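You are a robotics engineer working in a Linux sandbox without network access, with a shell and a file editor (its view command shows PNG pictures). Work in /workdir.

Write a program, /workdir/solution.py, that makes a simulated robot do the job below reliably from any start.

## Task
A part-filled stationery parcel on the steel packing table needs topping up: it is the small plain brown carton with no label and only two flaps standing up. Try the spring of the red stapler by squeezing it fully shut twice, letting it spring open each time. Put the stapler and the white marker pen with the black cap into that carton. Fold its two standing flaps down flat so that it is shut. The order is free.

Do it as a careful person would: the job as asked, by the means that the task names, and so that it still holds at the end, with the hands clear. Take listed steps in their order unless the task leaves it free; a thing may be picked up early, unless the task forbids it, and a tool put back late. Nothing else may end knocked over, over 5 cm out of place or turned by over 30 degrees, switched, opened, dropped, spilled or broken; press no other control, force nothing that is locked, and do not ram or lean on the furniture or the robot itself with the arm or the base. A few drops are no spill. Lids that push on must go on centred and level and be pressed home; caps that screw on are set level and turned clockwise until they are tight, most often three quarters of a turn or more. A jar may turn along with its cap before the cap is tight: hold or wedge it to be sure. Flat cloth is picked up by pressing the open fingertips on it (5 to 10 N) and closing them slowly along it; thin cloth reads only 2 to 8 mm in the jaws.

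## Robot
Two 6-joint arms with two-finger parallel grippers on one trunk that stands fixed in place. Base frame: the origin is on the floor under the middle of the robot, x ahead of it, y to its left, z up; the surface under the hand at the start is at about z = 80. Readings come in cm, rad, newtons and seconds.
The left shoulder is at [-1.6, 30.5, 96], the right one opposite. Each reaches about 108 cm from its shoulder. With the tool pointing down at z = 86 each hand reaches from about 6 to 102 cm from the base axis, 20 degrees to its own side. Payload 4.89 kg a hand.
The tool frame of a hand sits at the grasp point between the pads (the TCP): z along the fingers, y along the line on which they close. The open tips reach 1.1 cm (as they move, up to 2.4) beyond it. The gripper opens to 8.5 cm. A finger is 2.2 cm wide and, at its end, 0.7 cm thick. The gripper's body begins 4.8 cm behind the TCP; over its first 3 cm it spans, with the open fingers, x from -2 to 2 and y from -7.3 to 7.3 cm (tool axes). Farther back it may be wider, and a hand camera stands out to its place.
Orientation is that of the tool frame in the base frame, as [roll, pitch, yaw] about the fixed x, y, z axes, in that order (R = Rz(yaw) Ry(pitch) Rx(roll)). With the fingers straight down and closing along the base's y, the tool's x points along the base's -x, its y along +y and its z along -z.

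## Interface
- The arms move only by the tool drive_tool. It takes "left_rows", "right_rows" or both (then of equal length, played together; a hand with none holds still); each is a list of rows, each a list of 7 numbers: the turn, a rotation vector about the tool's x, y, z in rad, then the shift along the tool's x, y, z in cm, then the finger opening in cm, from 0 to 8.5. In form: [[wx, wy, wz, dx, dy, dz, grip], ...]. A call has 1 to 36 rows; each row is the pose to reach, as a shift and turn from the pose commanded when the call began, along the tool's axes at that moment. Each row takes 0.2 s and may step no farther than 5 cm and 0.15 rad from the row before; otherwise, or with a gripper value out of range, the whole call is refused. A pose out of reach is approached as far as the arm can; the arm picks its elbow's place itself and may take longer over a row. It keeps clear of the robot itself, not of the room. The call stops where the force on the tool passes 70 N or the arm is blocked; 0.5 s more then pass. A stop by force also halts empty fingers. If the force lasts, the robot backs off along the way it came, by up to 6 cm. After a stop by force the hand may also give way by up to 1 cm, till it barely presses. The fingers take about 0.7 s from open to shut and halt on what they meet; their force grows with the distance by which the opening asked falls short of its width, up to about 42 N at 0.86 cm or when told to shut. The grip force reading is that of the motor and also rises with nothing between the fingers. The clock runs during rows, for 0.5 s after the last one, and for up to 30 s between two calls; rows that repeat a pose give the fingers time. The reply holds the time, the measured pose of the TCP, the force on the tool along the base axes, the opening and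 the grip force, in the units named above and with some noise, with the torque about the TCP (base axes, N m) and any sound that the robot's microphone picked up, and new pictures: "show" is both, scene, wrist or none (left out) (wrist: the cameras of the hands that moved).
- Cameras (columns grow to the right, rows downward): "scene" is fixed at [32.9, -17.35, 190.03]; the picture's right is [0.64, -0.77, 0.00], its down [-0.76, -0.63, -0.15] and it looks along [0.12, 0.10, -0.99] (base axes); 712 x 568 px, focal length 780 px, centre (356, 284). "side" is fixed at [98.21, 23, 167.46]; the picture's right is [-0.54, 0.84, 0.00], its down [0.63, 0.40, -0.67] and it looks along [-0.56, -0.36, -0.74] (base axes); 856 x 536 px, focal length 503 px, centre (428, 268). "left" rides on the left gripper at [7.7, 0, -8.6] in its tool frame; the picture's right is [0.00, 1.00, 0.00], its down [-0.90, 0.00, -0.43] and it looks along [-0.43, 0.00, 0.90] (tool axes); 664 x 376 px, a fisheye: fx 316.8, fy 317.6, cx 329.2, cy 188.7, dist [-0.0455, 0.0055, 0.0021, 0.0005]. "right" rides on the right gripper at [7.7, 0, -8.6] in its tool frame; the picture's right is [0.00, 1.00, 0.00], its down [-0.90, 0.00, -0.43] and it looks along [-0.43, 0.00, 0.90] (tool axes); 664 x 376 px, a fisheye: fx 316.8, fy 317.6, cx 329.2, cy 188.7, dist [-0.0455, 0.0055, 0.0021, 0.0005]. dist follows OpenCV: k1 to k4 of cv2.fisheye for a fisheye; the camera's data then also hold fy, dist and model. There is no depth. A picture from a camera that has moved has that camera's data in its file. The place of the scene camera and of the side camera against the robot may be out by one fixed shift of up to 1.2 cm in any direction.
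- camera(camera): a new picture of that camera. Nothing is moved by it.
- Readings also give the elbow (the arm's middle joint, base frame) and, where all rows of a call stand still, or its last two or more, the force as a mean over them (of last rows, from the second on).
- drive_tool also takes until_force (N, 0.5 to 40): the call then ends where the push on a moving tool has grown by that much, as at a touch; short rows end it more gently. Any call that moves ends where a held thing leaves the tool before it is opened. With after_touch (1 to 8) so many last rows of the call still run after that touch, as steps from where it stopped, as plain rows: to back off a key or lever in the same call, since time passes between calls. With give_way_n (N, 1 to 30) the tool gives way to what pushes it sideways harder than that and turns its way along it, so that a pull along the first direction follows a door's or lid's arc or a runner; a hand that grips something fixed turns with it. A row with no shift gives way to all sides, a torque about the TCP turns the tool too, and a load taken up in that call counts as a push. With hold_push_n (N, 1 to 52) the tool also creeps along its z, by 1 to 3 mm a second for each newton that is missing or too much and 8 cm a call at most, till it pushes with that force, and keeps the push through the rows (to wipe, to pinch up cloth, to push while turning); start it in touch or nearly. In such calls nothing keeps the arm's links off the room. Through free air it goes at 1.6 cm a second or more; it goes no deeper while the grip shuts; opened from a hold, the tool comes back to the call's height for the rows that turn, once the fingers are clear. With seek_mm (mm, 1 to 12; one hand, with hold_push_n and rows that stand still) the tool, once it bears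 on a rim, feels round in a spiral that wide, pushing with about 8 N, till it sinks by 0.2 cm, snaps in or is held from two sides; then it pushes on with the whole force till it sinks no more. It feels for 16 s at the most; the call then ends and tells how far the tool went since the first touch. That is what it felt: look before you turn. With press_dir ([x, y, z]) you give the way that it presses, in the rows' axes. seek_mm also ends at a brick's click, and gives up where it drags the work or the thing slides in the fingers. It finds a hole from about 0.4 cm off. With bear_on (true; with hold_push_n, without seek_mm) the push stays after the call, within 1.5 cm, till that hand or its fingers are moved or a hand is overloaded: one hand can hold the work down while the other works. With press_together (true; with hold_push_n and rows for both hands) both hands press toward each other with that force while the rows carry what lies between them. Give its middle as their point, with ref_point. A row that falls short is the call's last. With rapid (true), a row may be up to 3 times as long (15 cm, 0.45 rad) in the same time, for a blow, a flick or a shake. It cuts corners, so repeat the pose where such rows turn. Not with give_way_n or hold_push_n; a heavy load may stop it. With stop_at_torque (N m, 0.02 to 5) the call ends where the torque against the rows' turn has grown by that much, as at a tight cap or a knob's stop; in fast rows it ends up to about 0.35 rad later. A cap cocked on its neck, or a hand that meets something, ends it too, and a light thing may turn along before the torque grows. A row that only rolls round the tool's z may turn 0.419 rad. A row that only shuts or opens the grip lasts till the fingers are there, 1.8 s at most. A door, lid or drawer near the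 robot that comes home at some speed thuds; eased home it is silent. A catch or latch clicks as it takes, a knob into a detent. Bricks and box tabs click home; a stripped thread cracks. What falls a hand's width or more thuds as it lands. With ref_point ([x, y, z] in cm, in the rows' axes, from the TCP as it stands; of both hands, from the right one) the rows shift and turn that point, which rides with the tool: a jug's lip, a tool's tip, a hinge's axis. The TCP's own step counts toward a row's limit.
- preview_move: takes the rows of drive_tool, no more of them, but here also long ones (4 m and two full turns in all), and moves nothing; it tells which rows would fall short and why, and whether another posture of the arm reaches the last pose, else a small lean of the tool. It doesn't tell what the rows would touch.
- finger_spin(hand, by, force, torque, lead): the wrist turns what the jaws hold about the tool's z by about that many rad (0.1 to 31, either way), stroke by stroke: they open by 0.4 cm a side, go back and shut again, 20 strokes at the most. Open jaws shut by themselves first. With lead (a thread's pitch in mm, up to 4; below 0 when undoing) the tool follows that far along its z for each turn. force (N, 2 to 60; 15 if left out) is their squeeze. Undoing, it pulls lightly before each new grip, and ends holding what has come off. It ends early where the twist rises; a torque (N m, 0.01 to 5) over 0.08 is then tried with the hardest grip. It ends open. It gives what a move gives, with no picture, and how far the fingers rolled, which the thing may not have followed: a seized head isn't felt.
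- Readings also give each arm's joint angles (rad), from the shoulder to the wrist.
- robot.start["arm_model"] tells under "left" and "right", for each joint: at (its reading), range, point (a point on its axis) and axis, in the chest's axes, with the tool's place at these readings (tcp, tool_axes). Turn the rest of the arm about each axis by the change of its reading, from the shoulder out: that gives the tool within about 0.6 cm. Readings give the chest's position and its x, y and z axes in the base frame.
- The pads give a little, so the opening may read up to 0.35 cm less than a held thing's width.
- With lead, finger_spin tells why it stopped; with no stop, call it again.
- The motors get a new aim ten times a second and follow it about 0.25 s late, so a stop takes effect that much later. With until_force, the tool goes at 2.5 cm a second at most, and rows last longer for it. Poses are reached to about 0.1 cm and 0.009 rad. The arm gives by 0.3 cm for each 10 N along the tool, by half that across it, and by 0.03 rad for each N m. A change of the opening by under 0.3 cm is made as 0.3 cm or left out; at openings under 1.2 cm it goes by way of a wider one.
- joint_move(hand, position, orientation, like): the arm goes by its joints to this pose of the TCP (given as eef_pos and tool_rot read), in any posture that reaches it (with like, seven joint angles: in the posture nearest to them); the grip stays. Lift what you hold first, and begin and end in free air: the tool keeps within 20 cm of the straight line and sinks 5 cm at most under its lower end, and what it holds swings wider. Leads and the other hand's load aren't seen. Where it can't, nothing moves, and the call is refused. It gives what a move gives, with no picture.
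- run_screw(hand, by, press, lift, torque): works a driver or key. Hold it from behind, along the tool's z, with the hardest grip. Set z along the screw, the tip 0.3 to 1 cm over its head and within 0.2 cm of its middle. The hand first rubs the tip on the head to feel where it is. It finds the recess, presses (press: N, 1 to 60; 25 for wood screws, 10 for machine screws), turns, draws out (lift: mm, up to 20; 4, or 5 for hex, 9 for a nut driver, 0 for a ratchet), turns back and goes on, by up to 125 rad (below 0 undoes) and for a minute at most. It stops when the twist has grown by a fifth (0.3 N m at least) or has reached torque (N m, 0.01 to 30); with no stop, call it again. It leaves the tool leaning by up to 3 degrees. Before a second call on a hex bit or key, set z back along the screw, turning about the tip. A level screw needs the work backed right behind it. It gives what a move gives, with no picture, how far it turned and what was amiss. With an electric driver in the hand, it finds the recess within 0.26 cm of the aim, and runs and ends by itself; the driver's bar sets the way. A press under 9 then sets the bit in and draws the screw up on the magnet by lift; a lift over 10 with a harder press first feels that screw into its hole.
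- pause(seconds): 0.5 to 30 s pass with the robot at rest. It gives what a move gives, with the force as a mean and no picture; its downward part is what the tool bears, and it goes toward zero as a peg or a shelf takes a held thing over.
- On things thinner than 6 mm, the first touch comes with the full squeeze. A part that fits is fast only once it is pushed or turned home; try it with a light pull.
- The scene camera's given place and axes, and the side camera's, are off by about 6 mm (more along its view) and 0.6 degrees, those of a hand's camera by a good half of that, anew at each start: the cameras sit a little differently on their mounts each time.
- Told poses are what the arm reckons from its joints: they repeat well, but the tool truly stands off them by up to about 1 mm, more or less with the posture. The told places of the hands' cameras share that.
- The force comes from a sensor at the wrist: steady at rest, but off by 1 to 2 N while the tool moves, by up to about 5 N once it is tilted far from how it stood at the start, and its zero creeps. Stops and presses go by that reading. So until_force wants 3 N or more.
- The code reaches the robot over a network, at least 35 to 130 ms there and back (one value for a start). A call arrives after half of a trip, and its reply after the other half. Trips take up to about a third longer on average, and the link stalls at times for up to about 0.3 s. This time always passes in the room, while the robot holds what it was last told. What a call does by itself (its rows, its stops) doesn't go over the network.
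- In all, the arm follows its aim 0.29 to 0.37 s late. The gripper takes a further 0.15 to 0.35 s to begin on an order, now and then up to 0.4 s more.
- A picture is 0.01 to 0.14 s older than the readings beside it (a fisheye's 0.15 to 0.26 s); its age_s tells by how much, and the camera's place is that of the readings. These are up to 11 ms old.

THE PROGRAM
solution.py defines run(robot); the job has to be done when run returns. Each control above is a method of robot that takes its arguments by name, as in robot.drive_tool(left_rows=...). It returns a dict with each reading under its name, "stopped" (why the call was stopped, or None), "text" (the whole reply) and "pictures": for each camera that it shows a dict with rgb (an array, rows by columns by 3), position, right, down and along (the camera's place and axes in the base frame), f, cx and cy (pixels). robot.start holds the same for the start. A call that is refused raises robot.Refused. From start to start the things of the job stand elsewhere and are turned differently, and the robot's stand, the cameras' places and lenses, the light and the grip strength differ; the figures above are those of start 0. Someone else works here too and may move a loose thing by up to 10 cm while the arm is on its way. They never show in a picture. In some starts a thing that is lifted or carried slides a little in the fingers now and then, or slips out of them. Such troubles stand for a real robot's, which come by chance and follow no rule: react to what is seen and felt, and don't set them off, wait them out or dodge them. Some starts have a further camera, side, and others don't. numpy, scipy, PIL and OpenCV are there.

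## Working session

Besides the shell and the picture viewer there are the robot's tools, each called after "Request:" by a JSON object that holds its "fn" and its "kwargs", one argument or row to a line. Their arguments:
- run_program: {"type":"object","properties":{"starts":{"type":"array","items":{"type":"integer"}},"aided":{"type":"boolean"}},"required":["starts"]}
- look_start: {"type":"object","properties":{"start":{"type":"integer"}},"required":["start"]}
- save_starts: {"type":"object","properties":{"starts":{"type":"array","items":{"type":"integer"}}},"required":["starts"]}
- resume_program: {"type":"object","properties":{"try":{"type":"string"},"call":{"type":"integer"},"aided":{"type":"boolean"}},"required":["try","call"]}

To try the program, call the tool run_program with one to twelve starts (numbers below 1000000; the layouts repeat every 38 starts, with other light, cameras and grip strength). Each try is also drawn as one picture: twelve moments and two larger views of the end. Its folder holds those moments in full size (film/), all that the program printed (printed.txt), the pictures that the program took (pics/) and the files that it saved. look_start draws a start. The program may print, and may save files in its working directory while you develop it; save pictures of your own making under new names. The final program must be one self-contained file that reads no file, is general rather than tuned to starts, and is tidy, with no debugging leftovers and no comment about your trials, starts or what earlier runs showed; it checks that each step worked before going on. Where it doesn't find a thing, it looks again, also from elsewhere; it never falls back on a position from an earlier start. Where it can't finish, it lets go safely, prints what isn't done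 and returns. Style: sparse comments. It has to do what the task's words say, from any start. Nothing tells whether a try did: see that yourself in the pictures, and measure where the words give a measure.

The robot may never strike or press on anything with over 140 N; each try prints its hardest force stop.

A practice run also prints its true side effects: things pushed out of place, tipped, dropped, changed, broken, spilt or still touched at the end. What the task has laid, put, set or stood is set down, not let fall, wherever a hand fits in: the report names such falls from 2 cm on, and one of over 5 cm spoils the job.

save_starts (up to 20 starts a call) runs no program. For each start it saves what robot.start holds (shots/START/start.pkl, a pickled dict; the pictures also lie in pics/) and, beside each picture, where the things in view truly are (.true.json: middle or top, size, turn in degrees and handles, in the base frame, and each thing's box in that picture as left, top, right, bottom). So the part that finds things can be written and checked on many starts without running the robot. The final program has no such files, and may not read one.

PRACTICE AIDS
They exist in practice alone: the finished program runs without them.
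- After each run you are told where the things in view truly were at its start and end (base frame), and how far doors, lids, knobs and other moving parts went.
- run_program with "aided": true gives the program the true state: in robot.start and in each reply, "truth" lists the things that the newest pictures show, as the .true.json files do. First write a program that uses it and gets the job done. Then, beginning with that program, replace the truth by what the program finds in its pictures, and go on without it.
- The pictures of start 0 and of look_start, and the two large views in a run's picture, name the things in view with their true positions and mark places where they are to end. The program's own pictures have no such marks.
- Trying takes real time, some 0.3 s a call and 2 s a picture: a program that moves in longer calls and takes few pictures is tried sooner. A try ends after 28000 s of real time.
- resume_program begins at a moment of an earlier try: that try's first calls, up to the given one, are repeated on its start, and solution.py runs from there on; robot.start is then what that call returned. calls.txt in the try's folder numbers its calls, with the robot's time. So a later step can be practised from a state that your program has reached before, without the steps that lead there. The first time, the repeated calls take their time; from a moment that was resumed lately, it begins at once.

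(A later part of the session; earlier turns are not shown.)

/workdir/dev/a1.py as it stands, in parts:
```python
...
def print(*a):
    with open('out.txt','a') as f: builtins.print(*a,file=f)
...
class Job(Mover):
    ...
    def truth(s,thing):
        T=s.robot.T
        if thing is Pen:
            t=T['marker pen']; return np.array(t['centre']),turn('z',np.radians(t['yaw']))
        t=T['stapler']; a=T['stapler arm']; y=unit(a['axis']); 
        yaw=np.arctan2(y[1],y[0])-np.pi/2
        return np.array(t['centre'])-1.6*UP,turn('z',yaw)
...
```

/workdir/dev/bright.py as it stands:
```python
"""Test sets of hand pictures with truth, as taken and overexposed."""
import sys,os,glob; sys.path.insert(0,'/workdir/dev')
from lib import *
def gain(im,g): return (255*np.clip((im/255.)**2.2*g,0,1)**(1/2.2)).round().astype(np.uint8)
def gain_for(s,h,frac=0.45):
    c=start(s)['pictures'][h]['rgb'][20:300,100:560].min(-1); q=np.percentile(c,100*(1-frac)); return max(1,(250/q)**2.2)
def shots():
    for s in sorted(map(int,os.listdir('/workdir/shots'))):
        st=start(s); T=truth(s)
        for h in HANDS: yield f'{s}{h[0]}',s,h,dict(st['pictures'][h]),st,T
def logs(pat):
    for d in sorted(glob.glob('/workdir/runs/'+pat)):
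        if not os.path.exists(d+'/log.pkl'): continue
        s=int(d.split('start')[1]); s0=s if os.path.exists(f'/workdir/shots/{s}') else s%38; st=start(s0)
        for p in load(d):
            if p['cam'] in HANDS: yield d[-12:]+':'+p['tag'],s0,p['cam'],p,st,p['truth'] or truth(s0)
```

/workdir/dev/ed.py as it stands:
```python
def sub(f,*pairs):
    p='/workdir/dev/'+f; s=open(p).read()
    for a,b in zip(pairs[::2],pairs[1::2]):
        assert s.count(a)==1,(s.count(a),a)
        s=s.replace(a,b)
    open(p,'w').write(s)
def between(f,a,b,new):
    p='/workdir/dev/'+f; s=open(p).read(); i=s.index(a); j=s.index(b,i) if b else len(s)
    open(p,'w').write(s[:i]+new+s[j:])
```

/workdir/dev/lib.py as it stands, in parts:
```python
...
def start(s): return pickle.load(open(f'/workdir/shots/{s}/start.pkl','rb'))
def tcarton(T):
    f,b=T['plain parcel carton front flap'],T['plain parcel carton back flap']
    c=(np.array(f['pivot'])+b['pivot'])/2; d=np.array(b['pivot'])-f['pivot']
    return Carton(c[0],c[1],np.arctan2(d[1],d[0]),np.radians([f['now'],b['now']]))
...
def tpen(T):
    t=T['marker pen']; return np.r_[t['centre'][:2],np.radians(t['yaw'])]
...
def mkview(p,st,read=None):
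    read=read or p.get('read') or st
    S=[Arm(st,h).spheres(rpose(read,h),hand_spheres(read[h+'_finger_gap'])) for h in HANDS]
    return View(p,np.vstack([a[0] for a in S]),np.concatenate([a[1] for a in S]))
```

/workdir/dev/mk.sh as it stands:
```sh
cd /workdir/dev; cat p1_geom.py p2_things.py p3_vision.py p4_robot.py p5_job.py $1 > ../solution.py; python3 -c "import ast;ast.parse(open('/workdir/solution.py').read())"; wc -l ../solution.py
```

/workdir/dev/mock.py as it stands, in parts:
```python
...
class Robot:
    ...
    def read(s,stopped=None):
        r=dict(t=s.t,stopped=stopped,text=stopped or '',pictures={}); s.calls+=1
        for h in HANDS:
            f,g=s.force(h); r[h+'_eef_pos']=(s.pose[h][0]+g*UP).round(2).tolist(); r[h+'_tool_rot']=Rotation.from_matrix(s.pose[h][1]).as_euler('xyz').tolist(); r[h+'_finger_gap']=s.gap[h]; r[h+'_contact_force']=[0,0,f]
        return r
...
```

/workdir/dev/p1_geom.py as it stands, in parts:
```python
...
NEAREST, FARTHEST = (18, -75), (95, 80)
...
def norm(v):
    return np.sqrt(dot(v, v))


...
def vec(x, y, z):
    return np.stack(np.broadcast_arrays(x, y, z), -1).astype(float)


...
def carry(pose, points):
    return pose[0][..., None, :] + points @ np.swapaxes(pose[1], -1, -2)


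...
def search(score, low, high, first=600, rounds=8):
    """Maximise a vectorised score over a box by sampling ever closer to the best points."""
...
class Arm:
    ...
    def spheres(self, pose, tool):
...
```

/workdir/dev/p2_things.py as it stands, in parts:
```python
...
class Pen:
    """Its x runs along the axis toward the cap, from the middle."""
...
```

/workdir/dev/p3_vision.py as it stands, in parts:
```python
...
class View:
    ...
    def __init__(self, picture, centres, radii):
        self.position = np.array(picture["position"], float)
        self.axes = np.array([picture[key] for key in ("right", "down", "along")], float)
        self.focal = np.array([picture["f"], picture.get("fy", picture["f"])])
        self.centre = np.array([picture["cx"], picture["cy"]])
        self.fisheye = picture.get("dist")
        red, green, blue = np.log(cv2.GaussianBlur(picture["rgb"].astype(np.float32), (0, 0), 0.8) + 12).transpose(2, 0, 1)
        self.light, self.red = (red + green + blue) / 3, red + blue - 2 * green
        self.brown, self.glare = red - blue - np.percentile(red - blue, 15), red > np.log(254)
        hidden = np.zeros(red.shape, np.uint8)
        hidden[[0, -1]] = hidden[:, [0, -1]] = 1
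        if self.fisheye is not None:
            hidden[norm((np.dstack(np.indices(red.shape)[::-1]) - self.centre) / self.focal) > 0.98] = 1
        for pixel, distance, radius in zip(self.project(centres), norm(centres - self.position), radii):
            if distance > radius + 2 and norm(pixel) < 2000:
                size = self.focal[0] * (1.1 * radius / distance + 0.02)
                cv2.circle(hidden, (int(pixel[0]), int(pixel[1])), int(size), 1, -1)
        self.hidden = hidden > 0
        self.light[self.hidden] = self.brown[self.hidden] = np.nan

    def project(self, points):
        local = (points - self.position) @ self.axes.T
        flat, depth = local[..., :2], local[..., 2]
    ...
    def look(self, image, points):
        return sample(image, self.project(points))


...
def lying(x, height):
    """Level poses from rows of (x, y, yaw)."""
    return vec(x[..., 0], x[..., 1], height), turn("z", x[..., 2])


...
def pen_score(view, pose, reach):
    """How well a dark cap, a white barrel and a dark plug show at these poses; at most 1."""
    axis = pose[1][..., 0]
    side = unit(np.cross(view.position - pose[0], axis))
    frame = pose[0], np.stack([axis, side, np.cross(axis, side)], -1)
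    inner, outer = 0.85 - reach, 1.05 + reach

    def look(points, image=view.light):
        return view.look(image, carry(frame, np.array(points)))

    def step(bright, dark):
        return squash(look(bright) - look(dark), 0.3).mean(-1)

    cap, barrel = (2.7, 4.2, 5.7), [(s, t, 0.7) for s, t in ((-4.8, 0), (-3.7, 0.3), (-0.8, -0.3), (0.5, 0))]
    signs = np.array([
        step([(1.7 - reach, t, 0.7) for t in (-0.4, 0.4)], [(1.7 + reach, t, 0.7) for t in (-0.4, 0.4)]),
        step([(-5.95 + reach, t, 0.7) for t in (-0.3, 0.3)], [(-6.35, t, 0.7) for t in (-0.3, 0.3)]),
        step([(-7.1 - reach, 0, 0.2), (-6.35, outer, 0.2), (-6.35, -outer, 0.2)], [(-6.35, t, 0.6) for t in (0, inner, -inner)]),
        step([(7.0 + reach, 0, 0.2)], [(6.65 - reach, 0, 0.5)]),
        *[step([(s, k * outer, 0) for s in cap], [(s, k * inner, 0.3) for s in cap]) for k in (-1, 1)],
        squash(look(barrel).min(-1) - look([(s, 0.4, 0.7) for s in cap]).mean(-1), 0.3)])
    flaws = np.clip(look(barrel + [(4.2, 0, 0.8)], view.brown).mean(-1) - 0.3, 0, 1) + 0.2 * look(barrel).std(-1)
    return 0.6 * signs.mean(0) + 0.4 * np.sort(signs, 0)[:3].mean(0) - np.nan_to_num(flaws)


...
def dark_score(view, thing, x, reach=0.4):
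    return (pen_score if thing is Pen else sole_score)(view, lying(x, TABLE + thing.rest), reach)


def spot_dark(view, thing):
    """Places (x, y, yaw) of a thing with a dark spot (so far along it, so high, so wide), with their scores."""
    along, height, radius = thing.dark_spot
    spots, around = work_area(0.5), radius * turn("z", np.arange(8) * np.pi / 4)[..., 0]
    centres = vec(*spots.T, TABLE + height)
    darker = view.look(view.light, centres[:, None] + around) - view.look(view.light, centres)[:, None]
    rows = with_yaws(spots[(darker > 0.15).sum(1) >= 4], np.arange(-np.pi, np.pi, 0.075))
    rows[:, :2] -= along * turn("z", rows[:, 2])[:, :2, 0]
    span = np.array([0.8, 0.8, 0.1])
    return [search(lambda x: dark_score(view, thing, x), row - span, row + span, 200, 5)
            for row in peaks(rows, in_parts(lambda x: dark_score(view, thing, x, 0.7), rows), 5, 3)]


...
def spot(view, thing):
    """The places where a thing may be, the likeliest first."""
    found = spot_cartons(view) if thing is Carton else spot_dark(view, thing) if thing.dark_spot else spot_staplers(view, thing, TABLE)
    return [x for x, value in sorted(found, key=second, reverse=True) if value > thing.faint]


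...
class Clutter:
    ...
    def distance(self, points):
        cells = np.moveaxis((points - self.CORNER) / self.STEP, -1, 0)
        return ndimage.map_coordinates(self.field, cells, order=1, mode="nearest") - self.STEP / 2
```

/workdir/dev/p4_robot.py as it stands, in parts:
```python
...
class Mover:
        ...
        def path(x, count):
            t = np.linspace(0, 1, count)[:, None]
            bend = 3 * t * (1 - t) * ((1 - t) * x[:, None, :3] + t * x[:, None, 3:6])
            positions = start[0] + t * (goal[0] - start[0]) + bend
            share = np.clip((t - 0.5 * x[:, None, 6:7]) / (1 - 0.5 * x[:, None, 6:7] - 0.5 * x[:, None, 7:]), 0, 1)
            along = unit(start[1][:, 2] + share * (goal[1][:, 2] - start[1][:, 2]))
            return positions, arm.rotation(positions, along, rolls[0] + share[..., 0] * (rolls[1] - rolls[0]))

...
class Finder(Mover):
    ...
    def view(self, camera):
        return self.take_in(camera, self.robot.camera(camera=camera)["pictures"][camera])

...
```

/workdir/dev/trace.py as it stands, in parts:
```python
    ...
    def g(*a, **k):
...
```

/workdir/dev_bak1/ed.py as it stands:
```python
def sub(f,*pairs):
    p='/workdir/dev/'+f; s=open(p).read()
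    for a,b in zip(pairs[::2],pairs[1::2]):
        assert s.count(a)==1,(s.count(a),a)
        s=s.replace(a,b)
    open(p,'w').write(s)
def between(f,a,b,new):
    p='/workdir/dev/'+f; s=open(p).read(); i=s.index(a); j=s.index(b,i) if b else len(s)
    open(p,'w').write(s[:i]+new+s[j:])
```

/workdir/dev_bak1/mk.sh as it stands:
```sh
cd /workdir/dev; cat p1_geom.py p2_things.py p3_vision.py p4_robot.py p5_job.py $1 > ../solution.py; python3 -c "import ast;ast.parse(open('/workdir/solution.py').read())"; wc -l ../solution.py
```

View /workdir/v/a.png

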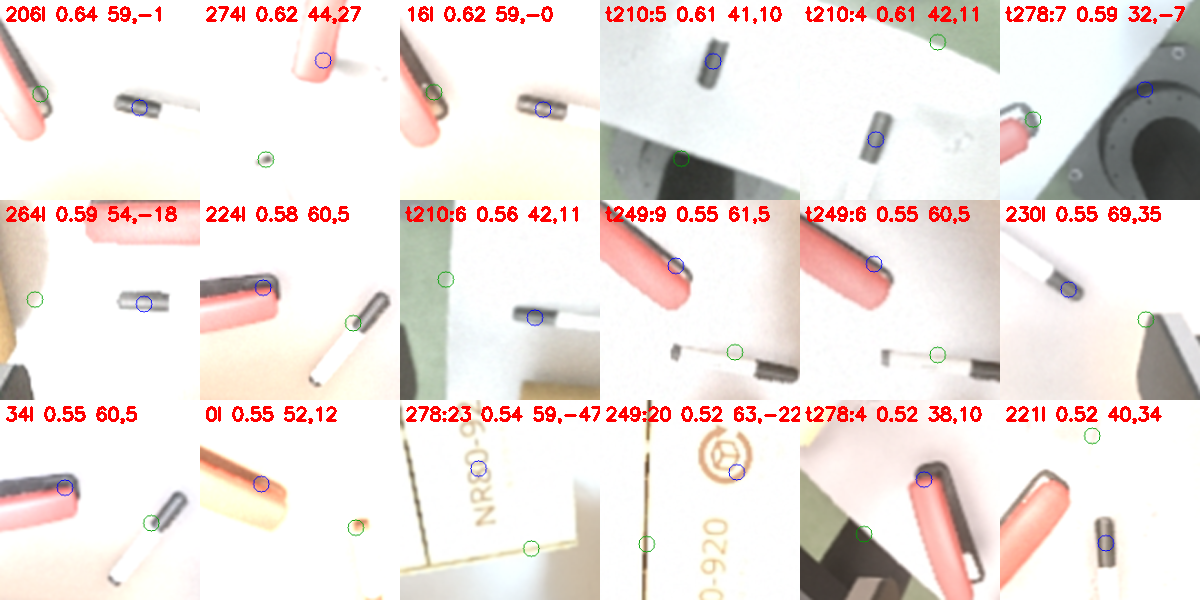

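```bash
cd /workdir; cat > /tmp/e5.py <<'EOF'
import sys; sys.path.insert(0,'/workdir/dev')
from ed import *
sub('p3_vision.py',
'''        self.light[self.hidden] = self.brown[self.hidden] = np.nan
''','''        self.light[self.hidden] = self.brown[self.hidden] = np.nan
        # What is clipped to white is brighter than it reads.
        self.shine = self.light + 5 * np.maximum(self.light - 5.5, 0)
''',
'    def look(points, image=view.light):','    def look(points, image=view.shine):',
'''    return 0.6 * signs.mean(0) + 0.4 * np.sort(signs, 0)[:3].mean(0) - np.nan_to_num(flaws)
''','''    flaws += 2 * np.clip(look([(4.2, t, 0) for t in (-outer, 0, outer)], view.red).max(-1) - 0.08, 0, 0.15) * (reach < 0.5)
    return 0.6 * signs.mean(0) + 0.4 * np.sort(signs, 0)[:3].mean(0) - np.nan_to_num(flaws)
''',
'darker = view.look(view.light, centres[:, None] + around) - view.look(view.light, centres)[:, None]',
'darker = view.look(view.shine, centres[:, None] + around) - view.look(view.shine, centres)[:, None]')
EOF
python3 /tmp/e5.py; cat > /tmp/f.py <<'EOF'
import sys,time; sys.path.insert(0,'/workdir/dev')
from bright import *
over=int(sys.argv[1]); R=[]; N=[]
D=list(shots())[::2]+([] if over else list(logs('026_*'))+list(logs('014_*'))+list(logs('010_*')))
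for name,s,h,p,st,T in D:
    if 'marker pen' not in T or T['marker pen']['centre'][2]>81.5: continue
    if over: p=dict(p,rgb=gain(p['rgb'],gain_for(s,h)))
    x=tpen(T); v=mkview(p,st); pts=carry(lying(x,80.9),Pen.spheres[:,:3]*1.2)
    seen=np.isfinite(v.look(v.light,pts)).all() and norm(v.position[:2]-x[:2])<28 and tcarton(truth(s)).distance(np.linspace(pts,v.position+0*pts,30)).min()>1
    if not seen: continue
    red=v.red.copy(); row=[]
    for k in (0,1):
        v.red=red*k
        r,good=max((search(lambda y:dark_score(v,Pen,y),x+[0,0,w]-[2,2,.2],x+[0,0,w]+[2,2,.2],1000,6) for w in (0,np.pi)),key=second)
        F=[f for f in spot_dark(v,Pen) if norm(f[0][:2]-x[:2])>3.5]
        row.append((good,max([f[1] for f in F],default=0),norm(r[:2]-x[:2])))
    R.append(row); N.append(name)
R=np.array(R); print('over',over,len(R))
for i in (0,1): print(i,'true',np.percentile(R[:,i,0],[0,3,10,25,50]),'false',np.percentile(R[:,i,1],[50,90,97,100]),'below .54:',(R[:,i,0]<.54).sum(),'false>.54',(R[:,i,1]>.54).sum(),'false>true',(R[:,i,1]>R[:,i,0]).sum())
for j in np.argsort(R[:,1,0])[:5]: print(N[j],R[j,:,0],R[j,:,1])
EOF
python3 /tmp/f.py 0 > /tmp/o0 & python3 /tmp/f.py 1 > /tmp/o1; wait; cat /tmp/o0 /tmp/o1 | cut -c1-200
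```

```text
over 0 150
0 true [0.51 0.57 0.62 0.65 0.69] false [0.42 0.52 0.6  0.65] below .54: 3 false>.54 8 false>true 0
1 true [0.51 0.57 0.62 0.65 0.69] false [0.41 0.49 0.59 0.65] below .54: 3 false>.54 7 false>true 0
026_start119:4 [0.51 0.51] [0.38 0.37]
s/010_start1:9 [0.52 0.52] [0.31 0.31]
/014_start37:9 [0.54 0.54] [0.4 0.4]
s/014_start1:15 [0.56 0.56] [0.31 0.31]
248l [0.57 0.57] [0.46 0.46]
over 1 40
0 true [0.52 0.64 0.67 0.7  0.71] false [0.45 0.57 0.58 0.6 ] below .54: 1 false>.54 9 false>true 1
1 true [0.52 0.64 0.67 0.7  0.71] false [0.44 0.55 0.56 0.57] below .54: 1 false>.54 6 false>true 1
29l [0.52 0.52] [0.56 0.55]
219l [0.64 0.64] [0.57 0.56]
226l [0.64 0.64] [0.5 0.5]
252l [0.66 0.66] [0.45 0.21]
208l [0.67 0.67] [0.48 0.48]
```

```bash
cd /workdir; sed -i 's/ - 0.08, 0, 0.15) \* (reach < 0.5)/ - 0.08, 0, 0.15)/' dev/p3_vision.py; cat > /tmp/h.py <<'EOF'
import sys,time; sys.path.insert(0,'/workdir/dev')
from bright import *
k=int(sys.argv[1])
for s in [s for s in sorted(map(int,os.listdir('shots'))) if s>100][k::2]:
    st=start(s); T=truth(s); V=[mkview(st['pictures'][c],st) for c in ('scene','side')]; o=[]
    for th,f in ((Carton,tc),(Pen,tpen),(Stapler,tstapler)):
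        try: x=f(T)
        except KeyError: o.append('??'); continue
        r=''
        for v in V:
            G=[g for g in spot(v,th) if np.all((g[:2]>NEAREST)&(g[:2]<FARTHEST))][:2]; i=[norm(g[:2]-x[:2])<5 for g in G]
            hid=not np.isfinite(v.look(v.light,vec(x[0],x[1],82)))
            r+=str(i.index(True)) if any(i) else ('h' if hid else 'x' if G else '-')
        o.append(r)
    print(s,*o,flush=True)
EOF
python3 /tmp/h.py 0 > /tmp/o0 & python3 /tmp/h.py 1 > /tmp/o1; wait; cat /tmp/o0 /tmp/o1 | awk '{c[$2]++; p[$3]++; s[$4]++; if ($2~/^[x1-]/ || $3~/^[x1-]/ || $4~/^[x1-]/) printf "%s; ", $0} END{print ""; for(k in c) printf "C%s:%d ",k,c[k]; print ""; for(k in p) printf "P%s:%d ",k,p[k]; print ""; for(k in s) printf "S%s:%d ",k,s[k]; print ""}'
```

```text
264 0- -0 00; 208 00 -0 00; 255 00 -0 00; 
C0-:7 C00:60 C01:2 Ch0:2 C0x:9 
P-0:3 P0-:5 P00:61 Ph0:5 P0x:6 
S00:80 
```

```bash
cd /workdir; rm -rf dev_bak2; mkdir dev_bak2; cp dev/p*.py dev_bak2/; sh dev/mk.sh trace.py; python3 dev/mock.py 13 | cut -c1-120; sh dev/mk.sh; python3 -m pyflakes solution.py 2>&1 | head; grep -n "#" solution.py; grep -n "truth\|open(\|pickle\|DEV" solution.py; awk 'length>135' solution.py | wc -l; python3 - <<'EOF'
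import ast,re
src=open('/workdir/solution.py').read(); t=ast.parse(src)
names=[n.name for n in ast.walk(t) if isinstance(n,(ast.FunctionDef,ast.ClassDef))]+[x.id for n in ast.walk(t) if isinstance(n,(ast.Module,ast.ClassDef)) for a in n.body if isinstance(a,ast.Assign) for y in a.targets for x in ast.walk(y) if isinstance(x,ast.Name)]
print('unused',[n for n in set(names) if len(re.findall(r'\b'+n+r'\b',src))<2])
EOF
```

```text
1385 ../solution.py
Done.
13 [] presses 2 in [True, True] flaps [1.6 1.6] t 211 calls 95 pics 20 room 1.1  OTHER (10.2, 'right', -41, [64.0, -21.0
1324 ../solution.py
python3.13: No module named pyflakes
26:# ---------------------------------------------------------------- geometry
95:# ---------------------------------------------------------------- the robot's shape
164:# ---------------------------------------------------------------- the things
260:# ---------------------------------------------------------------- seeing
284:        # What is clipped to white is brighter than it reads.
627:        # Glare may be cardboard, and small patches of other colours are labels or goods in a carton.
649:# ---------------------------------------------------------------- moving
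796:# ---------------------------------------------------------------- finding
958:# ---------------------------------------------------------------- the job
992:    # -- choosing a hand and a grasp
1018:        # Where no lane is free, the thing may rest on the one packed before it.
1021:        # A marker on the slant beside the middle leaves the stapler its lane.
1079:    # -- squeezing
1135:    # -- packing
1233:        # Leaning fingers first slide up in their own plane, so as not to brush the thing.
1280:    # -- folding
2
unused ['run']
```

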